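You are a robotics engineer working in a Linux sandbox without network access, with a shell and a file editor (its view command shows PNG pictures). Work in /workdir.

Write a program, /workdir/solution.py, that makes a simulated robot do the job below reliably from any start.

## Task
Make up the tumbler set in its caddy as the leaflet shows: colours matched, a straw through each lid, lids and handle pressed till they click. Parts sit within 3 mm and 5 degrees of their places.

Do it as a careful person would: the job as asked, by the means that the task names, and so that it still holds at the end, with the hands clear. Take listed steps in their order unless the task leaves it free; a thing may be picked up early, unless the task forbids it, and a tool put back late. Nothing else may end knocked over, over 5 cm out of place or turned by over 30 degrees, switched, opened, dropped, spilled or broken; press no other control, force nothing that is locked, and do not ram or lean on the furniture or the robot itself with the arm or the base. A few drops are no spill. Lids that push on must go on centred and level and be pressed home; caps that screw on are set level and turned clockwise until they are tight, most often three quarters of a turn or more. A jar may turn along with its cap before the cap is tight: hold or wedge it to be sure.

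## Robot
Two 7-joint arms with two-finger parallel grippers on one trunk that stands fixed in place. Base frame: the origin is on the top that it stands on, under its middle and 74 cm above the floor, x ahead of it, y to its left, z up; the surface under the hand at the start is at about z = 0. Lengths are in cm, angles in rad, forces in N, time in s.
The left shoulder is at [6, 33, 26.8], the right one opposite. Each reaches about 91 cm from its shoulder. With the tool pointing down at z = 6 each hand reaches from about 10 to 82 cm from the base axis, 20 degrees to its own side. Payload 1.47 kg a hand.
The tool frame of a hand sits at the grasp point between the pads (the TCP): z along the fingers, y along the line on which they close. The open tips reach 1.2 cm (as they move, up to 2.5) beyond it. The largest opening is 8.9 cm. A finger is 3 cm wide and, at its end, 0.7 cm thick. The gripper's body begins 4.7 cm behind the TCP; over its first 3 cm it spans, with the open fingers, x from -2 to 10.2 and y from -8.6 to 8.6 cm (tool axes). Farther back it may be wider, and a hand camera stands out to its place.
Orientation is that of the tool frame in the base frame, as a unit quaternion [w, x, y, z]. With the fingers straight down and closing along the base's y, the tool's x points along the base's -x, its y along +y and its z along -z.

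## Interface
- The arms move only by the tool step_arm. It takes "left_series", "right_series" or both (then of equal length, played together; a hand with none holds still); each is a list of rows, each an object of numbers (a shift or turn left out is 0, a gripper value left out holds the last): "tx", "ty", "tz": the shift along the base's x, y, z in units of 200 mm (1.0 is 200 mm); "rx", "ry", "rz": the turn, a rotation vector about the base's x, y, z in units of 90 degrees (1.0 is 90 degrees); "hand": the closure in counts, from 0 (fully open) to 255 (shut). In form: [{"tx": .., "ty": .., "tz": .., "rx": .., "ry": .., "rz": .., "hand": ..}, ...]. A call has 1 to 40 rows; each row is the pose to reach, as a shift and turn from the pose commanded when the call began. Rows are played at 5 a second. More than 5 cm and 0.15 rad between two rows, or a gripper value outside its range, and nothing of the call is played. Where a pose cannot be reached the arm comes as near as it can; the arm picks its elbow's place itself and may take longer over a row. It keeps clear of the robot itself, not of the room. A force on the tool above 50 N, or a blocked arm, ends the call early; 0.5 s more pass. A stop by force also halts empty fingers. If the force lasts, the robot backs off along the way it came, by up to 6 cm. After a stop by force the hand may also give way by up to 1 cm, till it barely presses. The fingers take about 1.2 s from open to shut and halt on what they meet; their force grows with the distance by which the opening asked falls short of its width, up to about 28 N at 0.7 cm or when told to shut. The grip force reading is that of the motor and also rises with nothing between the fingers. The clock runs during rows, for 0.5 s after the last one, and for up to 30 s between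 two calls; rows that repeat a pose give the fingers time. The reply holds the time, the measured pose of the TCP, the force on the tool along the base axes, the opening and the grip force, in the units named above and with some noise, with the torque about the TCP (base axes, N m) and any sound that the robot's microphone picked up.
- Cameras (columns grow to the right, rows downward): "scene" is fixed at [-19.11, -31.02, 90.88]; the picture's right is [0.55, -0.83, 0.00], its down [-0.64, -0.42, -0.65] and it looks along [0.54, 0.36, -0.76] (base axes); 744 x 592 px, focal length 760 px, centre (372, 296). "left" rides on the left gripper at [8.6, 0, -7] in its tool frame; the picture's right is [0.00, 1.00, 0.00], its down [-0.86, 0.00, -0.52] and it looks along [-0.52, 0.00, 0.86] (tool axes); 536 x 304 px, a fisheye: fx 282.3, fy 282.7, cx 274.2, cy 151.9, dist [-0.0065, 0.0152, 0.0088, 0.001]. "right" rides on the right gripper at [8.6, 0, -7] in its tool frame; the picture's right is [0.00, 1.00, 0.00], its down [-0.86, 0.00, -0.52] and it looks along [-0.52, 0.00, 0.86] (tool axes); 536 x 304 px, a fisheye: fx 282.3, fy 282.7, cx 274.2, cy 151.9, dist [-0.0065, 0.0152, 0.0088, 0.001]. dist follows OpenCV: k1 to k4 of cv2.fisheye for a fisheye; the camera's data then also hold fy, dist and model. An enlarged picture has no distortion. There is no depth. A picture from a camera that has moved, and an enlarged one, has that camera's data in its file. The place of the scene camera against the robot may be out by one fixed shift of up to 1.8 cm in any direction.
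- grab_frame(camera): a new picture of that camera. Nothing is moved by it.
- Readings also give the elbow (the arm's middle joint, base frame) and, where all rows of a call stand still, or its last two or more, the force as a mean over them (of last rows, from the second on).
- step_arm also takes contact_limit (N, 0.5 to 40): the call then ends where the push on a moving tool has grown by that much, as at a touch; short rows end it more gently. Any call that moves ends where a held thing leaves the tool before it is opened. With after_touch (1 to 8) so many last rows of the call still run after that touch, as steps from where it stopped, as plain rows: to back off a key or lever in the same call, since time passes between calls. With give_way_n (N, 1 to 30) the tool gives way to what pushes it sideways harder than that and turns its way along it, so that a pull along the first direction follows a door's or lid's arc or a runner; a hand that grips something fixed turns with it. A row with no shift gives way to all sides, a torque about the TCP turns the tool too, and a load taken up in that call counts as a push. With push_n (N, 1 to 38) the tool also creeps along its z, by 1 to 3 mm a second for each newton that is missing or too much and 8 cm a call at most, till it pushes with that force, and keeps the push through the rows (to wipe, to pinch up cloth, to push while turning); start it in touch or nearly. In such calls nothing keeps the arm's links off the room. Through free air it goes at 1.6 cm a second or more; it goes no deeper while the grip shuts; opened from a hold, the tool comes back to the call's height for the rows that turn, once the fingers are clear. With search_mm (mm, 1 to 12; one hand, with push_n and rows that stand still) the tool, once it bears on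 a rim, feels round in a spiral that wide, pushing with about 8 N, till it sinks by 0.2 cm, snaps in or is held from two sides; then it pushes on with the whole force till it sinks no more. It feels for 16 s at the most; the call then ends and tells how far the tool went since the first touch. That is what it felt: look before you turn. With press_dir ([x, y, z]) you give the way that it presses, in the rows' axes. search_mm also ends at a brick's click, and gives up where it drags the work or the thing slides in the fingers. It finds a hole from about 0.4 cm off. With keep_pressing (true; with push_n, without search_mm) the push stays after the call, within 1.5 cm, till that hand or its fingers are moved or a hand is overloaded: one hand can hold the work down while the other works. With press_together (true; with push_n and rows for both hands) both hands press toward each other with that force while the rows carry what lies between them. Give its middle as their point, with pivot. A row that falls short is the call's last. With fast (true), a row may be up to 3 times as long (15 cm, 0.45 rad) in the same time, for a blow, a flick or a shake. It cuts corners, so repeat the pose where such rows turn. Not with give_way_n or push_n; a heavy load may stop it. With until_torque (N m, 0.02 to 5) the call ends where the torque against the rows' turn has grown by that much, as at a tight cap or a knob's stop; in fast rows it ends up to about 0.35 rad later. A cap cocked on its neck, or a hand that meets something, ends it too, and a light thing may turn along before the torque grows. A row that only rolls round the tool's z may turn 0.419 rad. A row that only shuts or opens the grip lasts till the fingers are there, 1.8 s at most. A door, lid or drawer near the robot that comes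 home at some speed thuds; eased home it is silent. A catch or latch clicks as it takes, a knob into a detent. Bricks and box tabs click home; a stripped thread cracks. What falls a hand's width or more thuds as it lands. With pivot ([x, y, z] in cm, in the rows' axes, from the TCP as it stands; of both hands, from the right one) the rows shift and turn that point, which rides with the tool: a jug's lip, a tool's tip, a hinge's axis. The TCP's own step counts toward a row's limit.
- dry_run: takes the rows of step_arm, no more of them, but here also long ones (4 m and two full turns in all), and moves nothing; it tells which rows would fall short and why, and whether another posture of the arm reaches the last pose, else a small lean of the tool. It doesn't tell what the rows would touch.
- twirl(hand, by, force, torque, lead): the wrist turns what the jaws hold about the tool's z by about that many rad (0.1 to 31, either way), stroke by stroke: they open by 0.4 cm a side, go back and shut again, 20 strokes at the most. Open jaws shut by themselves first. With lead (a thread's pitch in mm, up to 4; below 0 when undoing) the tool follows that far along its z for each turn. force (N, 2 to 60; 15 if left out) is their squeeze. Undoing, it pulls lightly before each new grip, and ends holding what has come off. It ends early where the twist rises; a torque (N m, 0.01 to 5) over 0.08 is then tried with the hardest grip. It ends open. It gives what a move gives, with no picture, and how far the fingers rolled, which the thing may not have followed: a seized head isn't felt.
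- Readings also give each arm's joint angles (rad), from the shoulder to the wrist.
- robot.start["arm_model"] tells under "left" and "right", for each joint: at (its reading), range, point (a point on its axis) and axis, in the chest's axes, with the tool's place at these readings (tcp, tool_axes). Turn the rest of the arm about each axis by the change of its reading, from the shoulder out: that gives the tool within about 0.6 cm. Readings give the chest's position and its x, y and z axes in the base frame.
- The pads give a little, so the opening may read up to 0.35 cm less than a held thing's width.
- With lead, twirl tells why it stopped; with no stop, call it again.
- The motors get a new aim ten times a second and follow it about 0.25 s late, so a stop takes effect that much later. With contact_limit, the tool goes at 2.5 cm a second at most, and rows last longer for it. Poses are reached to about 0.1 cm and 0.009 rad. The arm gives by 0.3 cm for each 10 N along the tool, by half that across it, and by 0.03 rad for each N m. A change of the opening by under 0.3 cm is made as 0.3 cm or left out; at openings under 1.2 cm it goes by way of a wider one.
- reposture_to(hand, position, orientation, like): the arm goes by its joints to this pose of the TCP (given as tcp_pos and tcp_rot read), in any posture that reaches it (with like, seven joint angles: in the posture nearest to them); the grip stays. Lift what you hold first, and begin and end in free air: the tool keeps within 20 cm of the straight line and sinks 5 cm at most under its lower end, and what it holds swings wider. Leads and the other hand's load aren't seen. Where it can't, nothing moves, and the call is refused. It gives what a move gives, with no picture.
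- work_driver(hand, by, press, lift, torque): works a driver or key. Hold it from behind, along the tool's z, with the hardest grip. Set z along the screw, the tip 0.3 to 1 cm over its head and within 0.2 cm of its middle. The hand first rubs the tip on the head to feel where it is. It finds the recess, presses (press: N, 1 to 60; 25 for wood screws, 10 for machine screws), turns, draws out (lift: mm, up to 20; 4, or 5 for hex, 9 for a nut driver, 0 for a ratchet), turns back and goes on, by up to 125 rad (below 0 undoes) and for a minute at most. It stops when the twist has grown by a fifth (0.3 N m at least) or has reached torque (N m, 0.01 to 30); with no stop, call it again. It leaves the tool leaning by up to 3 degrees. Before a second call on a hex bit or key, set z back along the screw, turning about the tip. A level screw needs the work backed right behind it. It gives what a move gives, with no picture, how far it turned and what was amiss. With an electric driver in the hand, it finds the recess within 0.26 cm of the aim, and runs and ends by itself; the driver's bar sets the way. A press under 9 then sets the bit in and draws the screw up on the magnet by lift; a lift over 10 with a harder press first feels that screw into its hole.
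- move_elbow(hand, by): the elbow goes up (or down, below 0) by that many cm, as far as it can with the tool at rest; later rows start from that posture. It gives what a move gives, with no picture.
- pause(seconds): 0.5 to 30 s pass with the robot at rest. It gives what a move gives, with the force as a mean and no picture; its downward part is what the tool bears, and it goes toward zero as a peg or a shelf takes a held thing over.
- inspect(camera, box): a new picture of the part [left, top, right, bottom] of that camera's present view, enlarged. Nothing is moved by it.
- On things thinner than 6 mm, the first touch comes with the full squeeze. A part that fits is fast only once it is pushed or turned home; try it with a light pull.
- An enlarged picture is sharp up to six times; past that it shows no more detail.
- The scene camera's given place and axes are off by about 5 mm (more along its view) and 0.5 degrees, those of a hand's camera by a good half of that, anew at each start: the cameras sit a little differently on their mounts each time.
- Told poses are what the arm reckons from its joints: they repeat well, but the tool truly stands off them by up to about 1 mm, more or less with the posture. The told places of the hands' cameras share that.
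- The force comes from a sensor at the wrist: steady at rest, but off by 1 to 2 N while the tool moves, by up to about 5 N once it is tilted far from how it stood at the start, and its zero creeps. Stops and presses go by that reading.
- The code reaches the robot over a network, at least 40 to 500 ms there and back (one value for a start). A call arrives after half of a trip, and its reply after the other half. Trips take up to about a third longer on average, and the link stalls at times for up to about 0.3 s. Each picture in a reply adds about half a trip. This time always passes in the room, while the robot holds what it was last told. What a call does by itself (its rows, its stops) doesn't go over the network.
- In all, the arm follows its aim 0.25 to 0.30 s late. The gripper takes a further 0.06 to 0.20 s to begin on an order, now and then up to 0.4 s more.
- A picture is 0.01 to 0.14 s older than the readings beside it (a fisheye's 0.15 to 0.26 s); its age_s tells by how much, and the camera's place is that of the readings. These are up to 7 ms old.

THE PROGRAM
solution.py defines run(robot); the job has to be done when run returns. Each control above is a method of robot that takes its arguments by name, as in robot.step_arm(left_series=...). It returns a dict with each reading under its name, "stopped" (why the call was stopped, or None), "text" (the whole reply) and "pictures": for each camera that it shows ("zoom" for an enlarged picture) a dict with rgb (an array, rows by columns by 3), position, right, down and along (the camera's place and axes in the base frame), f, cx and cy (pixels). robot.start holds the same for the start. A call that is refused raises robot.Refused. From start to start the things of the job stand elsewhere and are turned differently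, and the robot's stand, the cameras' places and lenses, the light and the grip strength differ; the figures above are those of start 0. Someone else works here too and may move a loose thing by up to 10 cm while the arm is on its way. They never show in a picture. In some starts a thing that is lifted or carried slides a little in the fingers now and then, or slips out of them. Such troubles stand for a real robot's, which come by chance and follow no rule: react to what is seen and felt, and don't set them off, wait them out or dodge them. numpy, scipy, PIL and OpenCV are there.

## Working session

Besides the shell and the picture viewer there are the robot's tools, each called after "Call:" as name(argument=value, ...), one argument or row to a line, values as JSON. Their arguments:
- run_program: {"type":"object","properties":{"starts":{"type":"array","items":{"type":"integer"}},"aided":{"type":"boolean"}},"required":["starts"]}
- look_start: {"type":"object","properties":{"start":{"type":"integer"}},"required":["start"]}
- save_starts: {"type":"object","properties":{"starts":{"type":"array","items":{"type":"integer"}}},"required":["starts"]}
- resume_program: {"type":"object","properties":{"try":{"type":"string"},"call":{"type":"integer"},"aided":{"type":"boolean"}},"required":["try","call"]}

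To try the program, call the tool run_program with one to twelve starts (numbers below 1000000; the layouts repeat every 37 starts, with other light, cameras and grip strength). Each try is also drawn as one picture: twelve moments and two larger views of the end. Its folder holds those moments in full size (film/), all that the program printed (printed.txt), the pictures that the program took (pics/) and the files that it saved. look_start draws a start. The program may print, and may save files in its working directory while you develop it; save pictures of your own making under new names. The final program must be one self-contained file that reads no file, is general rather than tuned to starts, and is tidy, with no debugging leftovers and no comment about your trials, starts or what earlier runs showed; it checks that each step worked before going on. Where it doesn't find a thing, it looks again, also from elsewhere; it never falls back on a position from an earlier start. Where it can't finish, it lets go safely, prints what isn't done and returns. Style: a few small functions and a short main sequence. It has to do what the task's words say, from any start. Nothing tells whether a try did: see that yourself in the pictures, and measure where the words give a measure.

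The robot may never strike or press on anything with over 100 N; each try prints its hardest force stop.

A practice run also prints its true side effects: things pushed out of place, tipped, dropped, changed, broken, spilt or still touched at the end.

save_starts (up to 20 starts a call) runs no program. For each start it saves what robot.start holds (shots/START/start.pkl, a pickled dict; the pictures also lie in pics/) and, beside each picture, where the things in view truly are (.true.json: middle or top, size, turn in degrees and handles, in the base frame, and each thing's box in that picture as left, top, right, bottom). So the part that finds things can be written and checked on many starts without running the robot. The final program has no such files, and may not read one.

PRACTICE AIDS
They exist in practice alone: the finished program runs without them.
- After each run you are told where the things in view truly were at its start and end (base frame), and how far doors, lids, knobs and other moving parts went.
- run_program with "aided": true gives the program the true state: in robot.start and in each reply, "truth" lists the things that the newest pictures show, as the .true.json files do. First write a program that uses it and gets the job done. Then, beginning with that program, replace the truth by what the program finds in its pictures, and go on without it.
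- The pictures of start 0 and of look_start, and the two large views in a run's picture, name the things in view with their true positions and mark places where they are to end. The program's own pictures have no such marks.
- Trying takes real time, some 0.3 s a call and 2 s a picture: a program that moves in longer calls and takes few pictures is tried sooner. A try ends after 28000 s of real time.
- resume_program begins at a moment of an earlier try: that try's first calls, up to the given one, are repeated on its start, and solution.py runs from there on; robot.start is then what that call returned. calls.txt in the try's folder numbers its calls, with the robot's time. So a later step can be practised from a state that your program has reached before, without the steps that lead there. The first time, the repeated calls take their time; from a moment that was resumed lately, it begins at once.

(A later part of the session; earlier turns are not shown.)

Call:
run_program(
  starts=[22,24,25,27,29,30,31,33],
  aided=true,
)

```text
start 22: the program ran to its end; ended at 207 s after 98 calls; force stops 0; side effects: none; picture: runs/023_start22/film.png
truly, at the start (base frame, cm): tumbler caddy middle [38.3, 17.4, 2.0], turned -95.0 degrees; straw tumbler middle [36.9, 34.8, 6.3], turned 169.0 degrees; steel straw middle [33.5, -8.0, 9.4], turned -90.0 degrees; straw tumbler middle [22.6, 23.3, 6.3], turned 117.0 degrees; steel straw middle [33.5, -13.0, 9.4], turned -90.0 degrees; straw tumbler middle [44.7, 39.9, 6.3], turned -175.0 degrees; steel straw middle [33.5, -18.0, 9.4], turned -90.0 degrees; straw lid middle [42.8, -9.9, 1.1], turned -142.0 degrees; straw lid middle [19.5, 40.2, 1.1], turned -143.0 degrees; straw lid middle [43.9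, 52.0, 1.1], turned -51.0 degrees; caddy handle middle [18.8, -14.5, 0.8], turned 26.0 degrees; tumbler leaflet middle [62.4, 13.9, 13.3], turned -85.0 degrees; straw block middle [33.5, -15.5, 2.3], turned -90.0 degrees; tumbler box middle [60.9, 42.3, 9.5], turned -90.0 degrees; tumbler box middle [70.0, 42.3, 9.5], turned -93.0 degrees; tumbler box middle [60.9, 51.2, 9.5], turned -91.0 degrees
truly, at the end (base frame, cm): tumbler caddy middle [46.7, 20.0, 2.0], turned -97.0 degrees; straw tumbler middle [36.9, 34.8, 6.3], turned 169.0 degrees; steel straw middle [33.5, -8.0, 9.4], turned -90.0 degrees; straw tumbler middle [22.6, 23.3, 6.3], turned 117.0 degrees; steel straw middle [33.5, -13.0, 9.4], turned -90.0 degrees; straw tumbler middle [44.7, 39.9, 6.3], turned -175.0 degrees; steel straw middle [33.5, -18.0, 9.4], turned -90.0 degrees; straw lid middle [24.8, 14.1, -0.1], turned 61.0 degrees; straw lid middle [28.2, 23.9, 1.1], turned 47.0 degrees; straw lid middle [40.5, 5.2, 1.1], turned -58.0 degrees; caddy handle middle [18.8, -14.5, 0.8], turned 26.0 degrees; straw block middle [33.5, -15.5, 2.3], turned -90.0 degrees; tumbler leaflet middle [65.7, 14.2, 13.3], turned -90.0 degrees
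  71   145 heard: thud
  84   176 heard: thud
  91   195 heard: thud
  97   205 heard: thud
Traceback (most recent call last):
  File "/workdir/dev/harness.py", line 116, in run
    try: M.run(Spy(robot))
         ~~~~~^^^^^^^^^^^^
  File "solution.py", line 9, in prog
    arm=job.pick(p)
  File "/workdir/dev/harness.py", line 52, in wrap
    r=f(self,*a,**k)
  File "/workdir/dev/main.py", line 769, in pick
    if onward(arm, thing, inv(pose) @ thing.pose) and self.use(arm).can(arm.clear(pose), p
       ~~~~~~^^^^^^^^^^^^^^^^^^^^^^^^^^^^^^^^^^^^
  File "/workdir/dev/main.py", line 745, in puts
    options = [(0, arm, thing.seat @ spin(turn) @ inv(grasp)) for turn in thing.turns]
                        ^^^^^^^^^^
  File "/workdir/dev/main.py", line 124, in seat
    return self.host.pose @ self.offset
           ~~~~~~~~~~~~~~~^~~~~~~~~~~~~
ValueError: matmul: Input operand 0 does not have enough dimensions (has 0, gufunc core wi
real 223 s

start 24: the program ran to its end; ended at 212 s after 99 calls; force stops 0; side effects: none; picture: runs/023_start24/film.png
truly, at the start (base frame, cm): tumbler caddy middle [28.7, 2.2, 2.0], turned 117.0 degrees; straw tumbler middle [46.1, 30.0, 6.3], turned 92.0 degrees; steel straw middle [37.0, -17.2, 9.4], turned -91.0 degrees; straw tumbler middle [46.6, 18.8, 6.3], turned -101.0 degrees; steel straw middle [36.9, -22.2, 9.4], turned -91.0 degrees; straw tumbler middle [42.7, 44.5, 6.3], turned 88.0 degrees; steel straw middle [36.9, -27.2, 9.4], turned -91.0 degrees; straw lid middle [18.1, -17.0, 1.1], turned 88.0 degrees; straw lid middle [37.1, 33.7, 1.1], turned -76.0 degrees; straw lid middle [18.9, 22.2, 1.1], turned -132.0 degrees; caddy handle middle [25.2, -34.0, 0.8], turned -33.0 degrees; straw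 block middle [36.9, -24.7, 2.3], turned -91.0 degrees; tumbler leaflet middle [61.6, 8.2, 13.3], turned -89.0 degrees
truly, at the end (base frame, cm): tumbler caddy middle [28.7, 2.2, 2.0], turned 117.0 degrees; straw tumbler middle [46.1, 30.0, 6.3], turned 92.0 degrees; steel straw middle [37.0, -17.2, 9.4], turned -91.0 degrees; straw tumbler middle [46.6, 18.8, 6.3], turned -101.0 degrees; steel straw middle [36.9, -22.2, 9.4], turned -91.0 degrees; straw tumbler middle [42.7, 44.5, 6.3], turned 88.0 degrees; steel straw middle [36.9, -27.2, 9.4], turned -91.0 degrees; straw lid middle [34.2, -10.1, 1.1], turned 141.0 degrees; straw lid middle [32.4, 24.1, 1.1], turned -18.0 degrees; straw lid middle [21.1, 19.2, 1.1], turned -52.0 degrees; caddy handle middle [25.2, -34.0, 0.8], turned -33.0 degrees; tumbler leaflet middle [61.6, 8.2, 13.3], turned -89.0 degrees; tumbler box middle [60.9, 37.3, 9.5], turned -90.0 degrees; tumbler box middle [60.9, 46.2, 9.5], turned -91.0 degrees
  70   148 heard: thud
  83   177 heard: thud
left_elb
  98   210 heard: thud
Traceback (most recent call last):
  File "/workdir/dev/harness.py", line 116, in run
    try: M.run(Spy(robot))
         ~~~~~^^^^^^^^^^^^
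  File "solution.py", line 9, in prog
    arm=job.pick(p)
  File "/workdir/dev/harness.py", line 52, in wrap
    r=f(self,*a,**k)
  File "/workdir/dev/main.py", line 769, in pick
    if onward(arm, thing, inv(pose) @ thing.pose) and self.use(arm).can(arm.clear(pose), p
       ~~~~~~^^^^^^^^^^^^^^^^^^^^^^^^^^^^^^^^^^^^
  File "/workdir/dev/main.py", line 745, in puts
    options = [(0, arm, thing.seat @ spin(turn) @ inv(grasp)) for turn in thing.turns]
                        ^^^^^^^^^^
  File "/workdir/dev/main.py", line 124, in seat
    return self.host.pose @ self.offset
           ~~~~~~~~~~~~~~~^~~~~~~~~~~~~
ValueError: matmul: Input operand 0 does not have enough dimensions (has 0, gufunc core wi
real 191 s

start 25: the program ran to its end; ended at 213 s after 91 calls; force stops 0; side effects: none; picture: runs/023_start25/film.png
truly, at the start (base frame, cm): tumbler caddy middle [32.4, 3.7, 2.0], turned 175.0 degrees; straw tumbler middle [29.3, 30.9, 6.3], turned 7.0 degrees; steel straw middle [45.4, -12.5, 9.4], turned -91.0 degrees; straw tumbler middle [26.2, 20.9, 6.3], turned -126.0 degrees; steel straw middle [45.2, -17.5, 9.4], turned -91.0 degrees; straw tumbler middle [40.3, 19.2, 6.3], turned -100.0 degrees; steel straw middle [45.1, -22.5, 9.4], turned -91.0 degrees; straw lid middle [32.3, -36.9, 1.1], turned -71.0 degrees; straw lid middle [15.8, 21.8, 1.1], turned 122.0 degrees; straw lid middle [15.9, 8.3, 1.1], turned -128.0 degrees; caddy handle middle [13.2, -12.0, 0.8], turned -159.0 degrees; straw block middle [45.2, -20.0, 2.3], turned -91.0 degrees; tumbler leaflet middle [61.8, -5.5, 13.3], turned -94.0 degrees; tumbler box middle [60.9, 32.3, 9.5], turned -90.0 degrees
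truly, at the end (base frame, cm): tumbler caddy middle [32.4, 3.7, 2.0], turned 175.0 degrees; straw tumbler middle [29.3, 30.9, 6.3], turned 7.0 degrees; steel straw middle [45.4, -12.5, 9.4], turned -91.0 degrees; straw tumbler middle [26.2, 20.9, 6.3], turned -126.0 degrees; steel straw middle [45.2, -17.5, 9.4], turned -91.0 degrees; straw tumbler middle [40.3, 19.2, 6.3], turned -100.0 degrees; steel straw middle [45.1, -22.5, 9.4], turned -91.0 degrees; straw lid middle [37.4, -28.2, 1.1], turned -36.0 degrees; straw lid middle [28.5, 5.5, 4.5], turned -131.0 degrees; straw lid middle [12.3, 3.8, 1.1], turned -128.0 degrees; caddy handle middle [13.2, -12.0, 0.8], turned -159.0 degrees; straw block middle [45.2, -20.0, 2.3], turned -91.0 degrees
  67   154 heard: thud
  82   190 heard: thud
Trouble the blue lid is not where it should be
Traceback (most recent call last):
  File "/workdir/dev/harness.py", line 116, in run
    try: M.run(Spy(robot))
         ~~~~~^^^^^^^^^^^^
  File "solution.py", line 9, in prog
    arm=job.pick(p)
  File "/workdir/dev/harness.py", line 52, in wrap
    r=f(self,*a,**k)
  File "/workdir/dev/main.py", line 769, in pick
    if onward(arm, thing, inv(pose) @ thing.pose) and self.use(arm).can(arm.clear(pose), p
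       ~~~~~~^^^^^^^^^^^^^^^^^^^^^^^^^^^^^^^^^^^^
  File "/workdir/dev/main.py", line 745, in puts
    options = [(0, arm, thing.seat @ spin(turn) @ inv(grasp)) for turn in thing.turns]
                        ^^^^^^^^^^
  File "/workdir/dev/main.py", line 124, in seat
    return self.host.pose @ self.offset
           ~~~~~~~~~~~~~~~^~~~~~~~~~~~~
ValueError: matmul: Input operand 0 does not have enough dimensions (has 0, gufunc core wi
real 183 s

start 27: the program ran to its end; ended at 204 s after 94 calls; force stops 0; side effects: none; picture: runs/023_start27/film.png
truly, at the start (base frame, cm): tumbler caddy middle [33.5, 12.7, 2.0], turned -81.0 degrees; straw tumbler middle [52.2, 47.4, 6.3], turned -84.0 degrees; steel straw middle [40.8, -6.4, 9.4], turned -105.0 degrees; straw tumbler middle [42.7, 39.1, 6.3], turned -36.0 degrees; steel straw middle [39.6, -11.2, 9.4], turned -105.0 degrees; straw tumbler middle [14.8, 43.1, 6.3], turned 73.0 degrees; steel straw middle [38.3, -16.0, 9.4], turned -105.0 degrees; straw lid middle [17.2, -7.4, 1.1], turned -15.0 degrees; straw lid middle [14.9, 21.2, 1.1], turned 140.0 degrees; straw lid middle [21.2, 34.3, 1.1], turned 109.0 degrees; caddy handle middle [30.4, -25.8, 0.8], turned -175.0 degrees; tumbler leaflet middle [63.7, 14.3, 13.3], turned -87.0 degrees; straw block middle [38.9, -13.6, 2.3], turned -105.0 degrees; tumbler box middle [60.9, 42.3, 9.5], turned -90.0 degrees
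truly, at the end (base frame, cm): tumbler caddy middle [33.5, 12.7, 2.0], turned -81.0 degrees; straw tumbler middle [52.2, 47.4, 6.3], turned -84.0 degrees; steel straw middle [40.8, -6.4, 9.4], turned -105.0 degrees; straw tumbler middle [42.7, 39.2, 6.3], turned -36.0 degrees; steel straw middle [39.6, -11.2, 9.4], turned -105.0 degrees; straw tumbler middle [14.8, 43.1, 6.3], turned 73.0 degrees; steel straw middle [38.3, -16.0, 9.4], turned -105.0 degrees; straw lid middle [21.5, -5.5, 1.1], turned 10.0 degrees; straw lid middle [27.6, 19.3, 2.8], turned -166.0 degrees; straw lid middle [39.4, 34.3, 1.1], turned -60.0 degrees; caddy handle middle [30.4, -25.8, 0.8], turned -175.0 degrees; tumbler leaflet middle [63.7, 14.3, 13.3], turned -87.0 degrees; straw block middle [38.9, -13.6, 2.3], turned -105.0 degrees
  67   144 heard: thud
  80   172 heard: thud
  93   202 heard: thud
Traceback (most recent call last):
  File "/workdir/dev/harness.py", line 116, in run
    try: M.run(Spy(robot))
         ~~~~~^^^^^^^^^^^^
  File "solution.py", line 9, in prog
    arm=job.pick(p)
  File "/workdir/dev/harness.py", line 52, in wrap
    r=f(self,*a,**k)
  File "/workdir/dev/main.py", line 769, in pick
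    if onward(arm, thing, inv(pose) @ thing.pose) and self.use(arm).can(arm.clear(pose), p
       ~~~~~~^^^^^^^^^^^^^^^^^^^^^^^^^^^^^^^^^^^^
  File "/workdir/dev/main.py", line 745, in puts
    options = [(0, arm, thing.seat @ spin(turn) @ inv(grasp)) for turn in thing.turns]
                        ^^^^^^^^^^
  File "/workdir/dev/main.py", line 124, in seat
    return self.host.pose @ self.offset
           ~~~~~~~~~~~~~~~^~~~~~~~~~~~~
ValueError: matmul: Input operand 0 does not have enough dimensions (has 0, gufunc core wi
real 187 s

start 29: the program ran to its end; ended at 266 s after 106 calls; force stops 0; side effects: none; picture: runs/023_start29/film.png
truly, at the start (base frame, cm): tumbler caddy middle [38.0, -0.9, 2.0], turned 166.0 degrees; straw tumbler middle [29.9, 28.7, 6.3], turned 33.0 degrees; steel straw middle [31.7, -18.5, 9.4], turned -85.0 degrees; straw tumbler middle [45.1, 30.6, 6.3], turned 90.0 degrees; steel straw middle [32.1, -23.5, 9.4], turned -85.0 degrees; straw tumbler middle [34.8, 41.4, 6.3], turned 89.0 degrees; steel straw middle [32.5, -28.4, 9.4], turned -85.0 degrees; straw lid middle [18.1, -16.6, 1.1], turned -6.0 degrees; straw lid middle [20.3, 32.2, 1.1], turned -122.0 degrees; straw lid middle [14.3, -2.9, 1.1], turned -152.0 degrees; caddy handle middle [43.2, -28.7, 0.8], turned 15.0 degrees; tumbler leaflet middle [61.0, 0.1, 13.3], turned -90.0 degrees; straw block middle [32.3, -25.9, 2.3], turned -85.0 degrees; tumbler box middle [60.9, 32.3, 9.5], turned -90.0 degrees; tumbler box middle [70.0, 32.3, 9.5], turned -93.0 degrees; tumbler box middle [60.9, 41.2, 9.5], turned -91.0 degrees
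truly, at the end (base frame, cm): tumbler caddy middle [38.0, -0.9, 2.0], turned 166.0 degrees; straw tumbler middle [29.9, 28.7, 6.3], turned 33.0 degrees; steel straw middle [31.7, -18.5, 9.4], turned -85.0 degrees; straw tumbler middle [45.1, 30.6, 6.3], turned 90.0 degrees; steel straw middle [32.1, -23.5, 9.4], turned -85.0 degrees; straw tumbler middle [34.8, 41.4, 6.3], turned 89.0 degrees; steel straw middle [32.5, -28.4, 9.4], turned -85.0 degrees; straw lid middle [16.6, -18.9, 1.1], turned -60.0 degrees; straw lid middle [27.1, 23.0, 1.1], turned -99.0 degrees; straw lid middle [19.8, 4.5, -0.8], turned -158.0 degrees; caddy handle middle [43.2, -28.7, 0.8], turned 15.0 degrees; tumbler leaflet middle [61.0, 0.1, 13.3], turned -90.0 degrees; tumbler box middle [60.9, 32.3, 9.5], turned -90.0 degrees; tumbler box middle [60.9, 41.2, 9.5], turned -91.0 degrees; tumbler box middle [70.0, 32.3, 9.5], turned -93.0 degrees
right_el
left_elbo
  75   178 heard: thud
  90   221 heard: thud
 105   264 heard: thud
Traceback (most recent call last):
  File "/workdir/dev/harness.py", line 116, in run
    try: M.run(Spy(robot))
         ~~~~~^^^^^^^^^^^^
  File "solution.py", line 9, in prog
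    arm=job.pick(p)
  File "/workdir/dev/harness.py", line 52, in wrap
    r=f(self,*a,**k)
  File "/workdir/dev/main.py", line 769, in pick
    if onward(arm, thing, inv(pose) @ thing.pose) and self.use(arm).can(arm.clear(pose), p
       ~~~~~~^^^^^^^^^^^^^^^^^^^^^^^^^^^^^^^^^^^^
  File "/workdir/dev/main.py", line 745, in puts
    options = [(0, arm, thing.seat @ spin(turn) @ inv(grasp)) for turn in thing.turns]
                        ^^^^^^^^^^
  File "/workdir/dev/main.py", line 124, in seat
    return self.host.pose @ self.offset
           ~~~~~~~~~~~~~~~^~~~~~~~~~~~~
ValueError: matmul: Input operand 0 does not have enough dimensions (has 0, gufunc core wi
real 229 s

start 30: the program ran to its end; ended at 200 s after 100 calls; force stops 0; side effects: none; picture: runs/023_start30/film.png
truly, at the start (base frame, cm): tumbler caddy middle [31.5, 10.0, 2.0], turned -149.0 degrees; straw tumbler middle [18.7, 38.2, 6.3], turned 28.0 degrees; steel straw middle [33.5, -8.9, 9.4], turned -87.0 degrees; straw tumbler middle [47.2, 32.1, 6.3], turned 59.0 degrees; steel straw middle [33.8, -13.9, 9.4], turned -87.0 degrees; straw tumbler middle [35.5, 39.5, 6.3], turned -129.0 degrees; steel straw middle [34.1, -18.9, 9.4], turned -87.0 degrees; straw lid middle [43.3, -8.2, 1.1], turned -78.0 degrees; straw lid middle [32.4, 50.7, 1.1], turned 136.0 degrees; straw lid middle [35.1, 28.8, 1.1], turned -162.0 degrees; caddy handle middle [15.8, -13.8, 0.8], turned -112.0 degrees; straw block middle [33.9, -16.4, 2.3], turned -87.0 degrees; tumbler leaflet middle [63.3, 12.4, 13.3], turned -87.0 degrees; tumbler box middle [60.9, 42.3, 9.5], turned -90.0 degrees
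truly, at the end (base frame, cm): tumbler caddy middle [31.5, 10.0, 2.0], turned -149.0 degrees; straw tumbler middle [18.7, 38.2, 6.3], turned 28.0 degrees; steel straw middle [33.5, -8.9, 9.4], turned -87.0 degrees; straw tumbler middle [47.2, 32.1, 6.3], turned 59.0 degrees; steel straw middle [33.8, -13.9, 9.4], turned -87.0 degrees; straw tumbler middle [35.5, 39.5, 6.3], turned -129.0 degrees; steel straw middle [34.1, -18.9, 9.4], turned -87.0 degrees; straw lid middle [45.8, -9.9, 1.1], turned 148.0 degrees; straw lid middle [35.8, 4.5, 3.7], turned 24.0 degrees; straw lid middle [24.0, 0.2, 1.1], turned 31.0 degrees; caddy handle middle [15.8, -13.8, 0.8], turned -112.0 degrees; straw block middle [33.9, -16.4, 2.3], turned -87.0 degrees
right_e
  73   142 heard: thud
  86   172 heard: thud
  99   198 heard: thud
Traceback (most recent call last):
  File "/workdir/dev/harness.py", line 116, in run
    try: M.run(Spy(robot))
         ~~~~~^^^^^^^^^^^^
  File "solution.py", line 9, in prog
    arm=job.pick(p)
  File "/workdir/dev/harness.py", line 52, in wrap
    r=f(self,*a,**k)
  File "/workdir/dev/main.py", line 769, in pick
    if onward(arm, thing, inv(pose) @ thing.pose) and self.use(arm).can(arm.clear(pose), p
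       ~~~~~~^^^^^^^^^^^^^^^^^^^^^^^^^^^^^^^^^^^^
  File "/workdir/dev/main.py", line 745, in puts
    options = [(0, arm, thing.seat @ spin(turn) @ inv(grasp)) for turn in thing.turns]
                        ^^^^^^^^^^
  File "/workdir/dev/main.py", line 124, in seat
    return self.host.pose @ self.offset
           ~~~~~~~~~~~~~~~^~~~~~~~~~~~~
ValueError: matmul: Input operand 0 does not have enough dimensions (has 0, gufunc core wi
real 197 s

start 31: the program ran to its end; ended at 206 s after 97 calls; force stops 0; side effects: ts lid green on the floor; picture: runs/023_start31/film.png
truly, at the start (base frame, cm): tumbler caddy middle [30.5, 5.6, 2.0], turned -83.0 degrees; straw tumbler middle [44.1, 26.3, 6.3], turned 174.0 degrees; steel straw middle [28.4, -11.7, 9.4], turned -78.0 degrees; straw tumbler middle [31.2, 26.4, 6.3], turned 38.0 degrees; steel straw middle [29.5, -16.6, 9.4], turned -78.0 degrees; straw tumbler middle [27.4, 40.0, 6.3], turned -67.0 degrees; steel straw middle [30.5, -21.5, 9.4], turned -78.0 degrees; straw lid middle [46.6, -19.5, 1.1], turned -86.0 degrees; straw lid middle [44.9, 37.6, 1.1], turned 77.0 degrees; straw lid middle [18.4, 42.9, 1.1], turned -118.0 degrees; caddy handle middle [45.3, -0.8, 0.8], turned -15.0 degrees; straw block middle [30.0, -19.0, 2.3], turned -78.0 degrees; tumbler leaflet middle [63.8, 3.8, 13.3], turned -88.0 degrees; tumbler box middle [60.9, 42.3, 9.5], turned -90.0 degrees; tumbler box middle [70.0, 42.3, 9.5], turned -93.0 degrees; tumbler box middle [60.9, 51.2, 9.5], turned -91.0 degrees
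truly, at the end (base frame, cm): tumbler caddy middle [30.5, 5.6, 2.0], turned -83.0 degrees; straw tumbler middle [44.1, 26.3, 6.3], turned 174.0 degrees; steel straw middle [28.4, -11.7, 9.4], turned -78.0 degrees; straw tumbler middle [31.2, 26.3, 6.3], turned 39.0 degrees; steel straw middle [29.5, -16.6, 9.4], turned -78.0 degrees; straw tumbler middle [27.4, 40.0, 6.3], turned -67.0 degrees; steel straw middle [30.5, -21.5, 9.4], turned -78.0 degrees; straw lid middle [42.3, 84.9, -72.9], turned 26.0 degrees; straw lid middle [51.9, 43.0, -1.5], turned -90.0 degrees; straw lid middle [19.8, 30.3, -1.7], turned -120.0 degrees; caddy handle middle [45.3, -0.8, 0.8], turned -15.0 degrees; tumbler box middle [60.9, 42.3, 9.5], turned -90.0 degrees; tumbler box middle [60.9, 51.2, 9.5], turned -91.0 degrees; tumbler leaflet middle [63.8, 3.8, 13.3], turned -88.0 degrees
  69   143 heard: thud
  82   172 heard: thud
  83   174 heard: thud, thud
  96   205 heard: thud
Traceback (most recent call last):
  File "/workdir/dev/harness.py", line 116, in run
    try: M.run(Spy(robot))
         ~~~~~^^^^^^^^^^^^
  File "solution.py", line 9, in prog
    arm=job.pick(p)
  File "/workdir/dev/harness.py", line 52, in wrap
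    r=f(self,*a,**k)
  File "/workdir/dev/main.py", line 769, in pick
    if onward(arm, thing, inv(pose) @ thing.pose) and self.use(arm).can(arm.clear(pose), p
       ~~~~~~^^^^^^^^^^^^^^^^^^^^^^^^^^^^^^^^^^^^
  File "/workdir/dev/main.py", line 745, in puts
    options = [(0, arm, thing.seat @ spin(turn) @ inv(grasp)) for turn in thing.turns]
                        ^^^^^^^^^^
  File "/workdir/dev/main.py", line 124, in seat
    return self.host.pose @ self.offset
           ~~~~~~~~~~~~~~~^~~~~~~~~~~~~
ValueError: matmul: Input operand 0 does not have enough dimensions (has 0, gufunc core wi
real 277 s

start 33: the program ran to its end; ended at 224 s after 99 calls; force stops 0; side effects: none; picture: runs/023_start33/film.png
truly, at the start (base frame, cm): tumbler caddy middle [20.4, 6.7, 2.0], turned -77.0 degrees; straw tumbler middle [20.3, 32.5, 6.3], turned 90.0 degrees; steel straw middle [32.9, -12.0, 9.4], turned -94.0 degrees; straw tumbler middle [51.6, 28.8, 6.3], turned 126.0 degrees; steel straw middle [32.5, -17.0, 9.4], turned -94.0 degrees; straw tumbler middle [44.9, 10.9, 6.3], turned -86.0 degrees; steel straw middle [32.1, -22.0, 9.4], turned -94.0 degrees; straw lid middle [17.6, -12.1, 1.1], turned 153.0 degrees; straw lid middle [28.2, 35.7, 1.1], turned 159.0 degrees; straw lid middle [35.2, 23.9, 1.1], turned -111.0 degrees; caddy handle middle [44.5, -13.6, 0.8], turned 168.0 degrees; straw block middle [32.3, -19.5, 2.3], turned -94.0 degrees; tumbler leaflet middle [61.9, -0.1, 13.3], turned -92.0 degrees
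truly, at the end (base frame, cm): 
  72   160 heard: thud
  85   192 heard: thud
  98   222 heard: thud
Traceback (most recent call last):
  File "/workdir/dev/harness.py", line 116, in run
    try: M.run(Spy(robot))
         ~~~~~^^^^^^^^^^^^
  File "solution.py", line 9, in prog
    arm=job.pick(p)
  File "/workdir/dev/harness.py", line 52, in wrap
    r=f(self,*a,**k)
  File "/workdir/dev/main.py", line 769, in pick
    if onward(arm, thing, inv(pose) @ thing.pose) and self.use(arm).can(arm.clear(pose), p
       ~~~~~~^^^^^^^^^^^^^^^^^^^^^^^^^^^^^^^^^^^^
  File "/workdir/dev/main.py", line 745, in puts
    options = [(0, arm, thing.seat @ spin(turn) @ inv(grasp)) for turn in thing.turns]
                        ^^^^^^^^^^
  File "/workdir/dev/main.py", line 124, in seat
    return self.host.pose @ self.offset
           ~~~~~~~~~~~~~~~^~~~~~~~~~~~~
ValueError: matmul: Input operand 0 does not have enough dimensions (has 0, gufunc core wi
real 256 s
```

```bash
cd /workdir && ls && wc -l dev/main.py && sed -n 1,330p dev/main.py
```

```text
dev
pics
runs
shots
solution.py
start0
tmp
961 dev/main.py
"""Makes up the tumbler set in its caddy: tumblers, lids, straws, handle. Lengths are in cm."""
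from collections import namedtuple
from contextlib import suppress
from itertools import product

import cv2
import numpy as np
from numpy.linalg import inv, norm
from scipy.ndimage import gaussian_filter1d, map_coordinates
from scipy.spatial.transform import Rotation

X, Y, Z = np.eye(3)
DEG = np.pi / 180


class Miss(Exception):
    """A step did not go as it should."""


class Misfit(Miss):
    """A part did not go into its seat, though the seat is where it should be."""


# ------------------------------------------------------------------ poses (4 x 4 matrices)

def frame(place=(0, 0, 0), turn=(0, 0, 0)):
    pose = np.eye(4)
    pose[:3, :3], pose[:3, 3] = Rotation.from_rotvec(turn).as_matrix(), place
    return pose


def spin(angle, axis=Z):
    return frame(turn=angle * axis)


def above(pose, height):
    return frame(height * Z) @ pose


def at(pose, points):
    return np.asarray(points) @ pose[:3, :3].T + pose[:3, 3]


def turn_of(pose):
    return Rotation.from_matrix(pose[:3, :3]).as_rotvec()


def unit(vectors):
    return vectors / (norm(vectors, axis=-1, keepdims=True) + 1e-9)


def hoop(radius, z, count=12):
    angles = np.arange(count) * 2 * np.pi / count
    return np.c_[radius * np.cos(angles), radius * np.sin(angles), np.full(count, z)]


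def lattice(xs, ys, zs):
    return np.array(list(product(xs, ys, zs)), float)


def flanks(side, length):
    """Points beside a lying rod, and beyond its ends."""
    beyond = [-2, -1.5, -1, length + 1, length + 1.5, length + 2]
    return np.r_[lattice([0], (-side, side), np.linspace(0, length, 9)), lattice([0], [0], beyond)]


def pointing(place, heading, lean=0):
    """The tool pointing down, its camera toward the heading, its fingers leaning that way."""
    return frame(place, heading * Z) @ DOWN @ spin(lean, Y)


def upright(pose):
    """The tool's pose without its lean."""
    return pointing(pose[:3, 3], np.arctan2(pose[0, 1], -pose[1, 1]))


def lying(radius, slopes=(0,)):
    """Poses of a rod that lies on the table, or with one end on something, in any direction."""
    return [yaw @ frame((radius + max(0, -20 * np.sin(slope))) * Z, (90 * DEG - slope) * Y)
            for yaw in YAWS for slope in np.radians(slopes)]


def on_axis(pose, point):
    """The nearest point on the pose's z axis."""
    return at(pose, at(inv(pose), point) * Z)


def stands(pose):
    return pose[2, 2] > .9


DOWN = spin(np.pi, X)
HEADINGS = np.radians(np.arange(0, 360, 15))
YAWS = [spin(angle * DEG) for angle in range(0, 360, 3)]


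# ------------------------------------------------------------------ the things

# Chroma (r - g, g - b) / (r + g + b) of each material, where the table counts as white.
CHROMA = {'pink': (.14, -.03), 'green': (-.16, .12), 'blue': (-.11, -.23), 'wood': (.09, .08)}
SHADES = [*CHROMA, 'dark', 'spot']
RING_ANGLES = {'pink': 0, 'green': 120, 'blue': 240}

# At a tube's outline its shade falls (sign 1), rises (-1) or changes either way (0).
Tube = namedtuple('Tube', 'shade sign radius low high bore pose ends', defaults=(0, np.eye(4), (-1, 1)))


class Thing:
    """A shape of tubes along its z axis, and where it belongs: at an offset on its host."""
    rests = ()              # (poses it may rest in, marks that then tell it from afar), the likeliest first
    variants = ()           # other poses, in its own frame, that look alike from afar when it lies
    turns = HEADINGS        # the turns about its axis in which it fits its seat
    clicks = False

    def __init__(self, name, tubes, host=None, offset=None, seated=False):
        self.name, self.tubes, self.host, self.offset, self.seated = name, tubes, host, offset, seated
        self.pose, self.offered, self.clicked, self.tried = None, False, False, []
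        self.skin = np.concatenate([
            at(tube.pose, hoop(tube.radius, z, int(4 * tube.radius) + 4)) for tube in tubes
            for z in np.linspace(tube.low, tube.high, int((tube.high - tube.low) / 1.5) + 2)])

    @property
    def seat(self):
        return self.host.pose @ self.offset

    @property
    def span(self):
        """How wide it is between the fingers, taken as it rests."""
        return self.width if stands(self.pose) else self.girth

    @property
    def done(self):
        return self.seated and (self.clicked or not self.clicks)

    def spine(self, pose):
        return list(at(pose, lattice([0], [0], np.arange(0, self.top, 2))))

    def guesses(self, pose, reach=.8):
        """Starts (handicap, pose, reach) for a fit near the pose."""
        others = [] if stands(pose) else [(.08, pose @ variant, reach) for variant in self.variants]
        return [(0, pose, .3), (.03, pose, reach), *others]


class Caddy(Thing):
    def __init__(self):
        super().__init__('caddy', [Tube('dark', 1, 9.58, 0, .55)])
        self.socket = Thing('socket', [Tube('dark', 1, .82, 3.83, 3.83)], self, np.eye(4), True)
        self.rings = {colour: Thing(colour + ' ring', [Tube(colour, 1, 2.89, .6, 3, 2.41)], self,
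                                    spin(angle * DEG) @ frame(5.8 * X), True)
                      for colour, angle in RING_ANGLES.items()}
        rings = [(colour, .45, at(ring.offset, hoop(2.6, 3))) for colour, ring in self.rings.items()]
        self.rests = [(YAWS, [('dark', .3, hoop(9, 1)), ('dark', -.3, hoop(10.5, 1)), *rings])]


class Tumbler(Thing):
    width, girth, top, hold, depth = 4.92, 4.85, 12.5, 11, 2.4
    variants = [frame(12.5 * Z, np.pi * Y)]

    def __init__(self, colour, ring):
        tubes = [Tube(colour, 1, 2.53, 5.2, 12.3, ends=[1]), Tube(colour, 1, 2.33, .15, 2.5, ends=[-1]),
                 Tube('dark', 1, 2.22, 12.5, 12.5)]
        super().__init__(colour + ' tumbler', tubes, ring, frame(.6 * Z))
        upright = [(colour, .6, np.r_[hoop(1.5, 2), hoop(1.5, 6)]), (colour, -.6, hoop(4.5, 2)),
                   ('dark', .6, hoop(1.3, 12)), ('dark', -.4, hoop(3.5, 12))]
        fallen = [(colour, 2, lattice([0], (-1.5, 0, 1.5), range(1, 12))), (colour, -3, flanks(4, 12.5))]
        self.rests = [([np.eye(4)], upright), (lying(2.45), fallen)]


class Lid(Thing):
    width, top, hold, depth = 5.87, 1.55, 2.3, 1
    clicks, press_gap = True, 2.6

    def __init__(self, colour, tumbler):
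        tubes = [Tube(colour, 1, 2.92, 0, 1.38), Tube(colour, -1, .93, 1.55, 2.2)]
        super().__init__(colour + ' lid', tubes, tumbler, frame(11.5 * Z))
        marks = [(colour, 1.3, hoop(2.2, 1)), (colour, -1, hoop(4, 1)), (colour, -.3, hoop(.3, 2))]
        self.rests = [([np.eye(4)], marks)]


class Straw(Thing):
    width, girth, top, hold, depth = .81, .81, 17.5, 16.5, 13.05
    rests = [([frame(.6 * Z)], [('spot', .5, [17.5 * Z]), ('wood', .4, hoop(1.5, 3.5))]),
             (lying(.4), [('spot', 1, lattice([0], [0], np.arange(.5, 17.5))), ('spot', -1, flanks(1.5, 17.5))])]

    def __init__(self, colour, lid):
        tubes = [Tube('dark', 0, .4, 0, 17.4, ends=[-1]), Tube('dark', 1, .33, 17.5, 17.5)]
        super().__init__(colour + ' straw', tubes, lid, frame(-10.85 * Z))


class Handle(Thing):
    width, girth, top, hold, depth = 1.2, 1.6, 23.1, 21.8, 3.4
    turns = (0, np.pi)
    clicks, press_gap = True, 0

    def __init__(self, socket):
        eye = frame(20.6 * Z, 90 * DEG * Y)
        tubes = [Tube('dark', 0, .8, 0, 17.5, ends=[-1]), Tube('dark', 1, 2.5, -.6, .6, 1.6, eye)]
        super().__init__('handle', tubes, socket, frame(.6 * Z))
        rod = np.linspace(.7, 17, 10)
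        around = np.r_[lattice([0], (-1.8, 1.8), rod), lattice([0], [0], (-1, -1.5, -2, 24, 24.5, 25))]
        marks = [('dark', .7, lattice([0], [0], rod)), ('dark', .5, at(eye, hoop(2.05, 0))),
                 ('dark', -.2, [eye[:3, 3]]), ('dark', -1, around)]
        self.rests = [(lying(.8, (0, 9, 18, -9, -18)), marks)]


# ------------------------------------------------------------------ seeing

CORNER, CELL, CELLS = np.array([-20., -75, 1]), np.array([.5, .5, 1]), (190, 320, 18)
GRID = np.moveaxis(np.indices(CELLS), 0, -1) * CELL + CORNER
FAR = 58                # the leaflet and the boxes, but no parts, stand farther ahead than this
FINGER_ROW = 190        # the fingers fill a hand camera's picture from this row down


def camera_pose(picture):
    return np.r_[np.transpose([picture[k] for k in ('right', 'down', 'along', 'position')]), [[0, 0, 0, 1]]]


def pixels(lens, pose, points):
    rays = at(inv(pose), points)
    if 'dist' in lens:
        angle = np.arctan2(norm(rays[..., :2], axis=-1), rays[..., 2])[..., None]
        flat = unit(rays[..., :2]) * angle * np.polyval([*lens['dist'][::-1], 1], angle ** 2)
    else:
        flat = rays[..., :2] / np.maximum(rays[..., 2:], .1)
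    return flat * (lens['f'], lens.get('fy', lens['f'])) + (lens['cx'] - .5, lens['cy'] - .5)


def table_tint(picture):
    total = picture['rgb'].sum(2)
    return np.median(picture['rgb'][total >= np.median(total)], axis=0)


class View:
    """A picture of an arm's camera, split into how much of each shade it shows."""

    def __init__(self, arm, picture):
        self.arm, self.lens = arm, picture
        self.load = at(arm.pose @ arm.grasp, arm.thing.skin) if arm.thing else None
        rgb = cv2.GaussianBlur((picture['rgb'] / arm.tint).astype(np.float32), (0, 0), .7)
        rgb /= np.percentile(rgb.max(2), 75)
        self.total, self.shades = rgb.sum(2), {'dark': 1 - 2 * rgb.max(2) + rgb.min(2)}
        u, v = rgb[..., 0] - rgb[..., 1], rgb[..., 1] - rgb[..., 2]
        for shade, (a, b) in CHROMA.items():
            self.shades[shade] = np.maximum(a * u + b * v - 1.5 * abs(a * v - b * u), 0) / (a * a + b * b) / 2

    @property
    def pose(self):
        return camera_pose(self.lens) @ self.arm.mount

    def sample(self, shade, points):
        """The shade where these points appear; nan outside the picture."""
        where = np.moveaxis(pixels(self.lens, self.pose, points), -1, 0)[::-1]
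        return map_coordinates(self.shades[shade], where, order=1, cval=np.nan)

    def window(self):
        """1 where neither the fingers nor their load are in the way."""
        window = np.zeros_like(self.total)
        window[:FINGER_ROW] = 1
        if self.load is not None:
            cv2.fillConvexPoly(window, cv2.convexHull(pixels(self.lens, self.pose, self.load).astype(np.int32)), 0)
        return window

    def masks(self):
        """For each of SHADES, 1 where the picture shows it and 0 where not."""
        dark = self.shades['dark']
        spots = cv2.dilate(cv2.morphologyEx(dark, cv2.MORPH_TOPHAT, np.ones((9, 9))), np.ones((3, 3)))
        shares = [5.5 * self.shades[shade] / (self.total + .2) for shade in CHROMA]
        return np.clip(np.array([*shares, 3.5 * dark, 3.5 * spots]) - 1, 0, 1)


def fuse(views):
    """For each shade, how far the views agree that it fills each cell over the table."""
    points = GRID.reshape(CELLS[0], -1, 3)
    filled, weights = np.zeros((len(SHADES), *points.shape[:2]), np.float32), .1
    for view in views:
        u, v = np.moveaxis(pixels(view.lens, view.pose, points).astype(np.float32), -1, 0)
        weight = unit(points - view.pose[:3, 3])[..., 2] ** 4 * cv2.remap(view.window(), u, v, cv2.INTER_NEAREST)
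        filled += weight * [cv2.remap(mask, u, v, cv2.INTER_LINEAR) for mask in view.masks()]
        weights = weights + weight
    return (filled / weights * (points[..., 0] < FAR)).reshape(-1, *CELLS)


def match(filled, poses, marks, taken):
    """The best score of the marks (shade, weight, points) anywhere but near the spots taken, and its pose."""
    shades = np.concatenate([[SHADES.index(shade)] * len(points) for shade, _, points in marks])
    weights = np.concatenate([[weight / len(points)] * len(points) for _, weight, points in marks])
    points = np.concatenate([points for *_, points in marks])
    free = np.pad(np.ones(np.subtract(CELLS[:2], 60), np.uint8), 30)
    for x, y in (np.reshape(taken, (-1, 3)) - CORNER)[:, :2] / CELL[:2]:
        cv2.circle(free, (round(y), round(x)), 6, 0, -1)
    strides, best = np.array(filled.strides) // filled.itemsize, (0, None)
    for pose in poses:
        cells = np.rint(at(pose, points) / CELL - Z).astype(int)
        cells[:, 2] = cells[:, 2].clip(0, CELLS[2] - 1)
        seeds = np.argwhere(filled[shades[0], ..., cells[0, 2]] * free > .3) - cells[0, :2]
        index = (seeds @ strides[1:3])[:, None] + np.c_[shades, cells] @ strides
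        scores = filled.take(index, mode='clip') @ weights
        if len(seeds) and scores.max() > best[0]:
            best = scores.max(), frame([*seeds[scores.argmax()] * CELL[:2] + CORNER[:2], 0]) @ pose
    return best


def outline(tube, pose, eye):
    """Points of the tube's outline as seen from the eye, and the way out across it at each."""
    pose = pose @ tube.pose
    eye, radial = at(inv(pose), eye), hoop(1, 0, 48)
    points, outward = [], []
    for face, (radius, wall) in product(tube.ends, ((tube.radius, 1), (tube.bore, -1))):
        rim = radial * radius + (tube.high if face > 0 else tube.low) * Z
        ray = eye - rim
        shows = (face * ray[:, 2] * wall * (radial * ray).sum(1) < 0) & (radius > 0)
        shows &= (wall > 0) | (abs(unit(ray)[:, 2]) > .5)
        across = unit(np.cross(np.cross(Z, radial), ray))
        across *= np.sign((across * (wall * radial + face * Z)).sum(1, keepdims=True))
        points.append(rim[shows])
        outward.append(across[shows])
    length = tube.high - tube.low
    heights = np.linspace(tube.low + .3, tube.high - .3, max(int(length / .4), 8))[:, None]
    for side in (-1, 1) if length > 1 and norm(eye[:2]) > tube.radius else ():
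        across = spin(np.arctan2(eye[1], eye[0]) + side * np.arccos(tube.radius / norm(eye[:2])))[:3, 0]
        points.append(across * tube.radius + heights * Z)
        outward.append(across + 0 * heights)
    return at(pose, np.concatenate(points)), np.concatenate(outward) @ pose[:3, :3].T


def edges(view, tube, pose, reach):
    """The outline points in the picture, how far out the edge lies at each, and how clear it is."""
    points, outward = outline(tube, pose, view.pose[:3, 3])
    steps = np.linspace(-1.3, 1.3, 27) * reach
    profile = view.sample(tube.shade, points[:, None] + outward[:, None] * steps[:, None])
```

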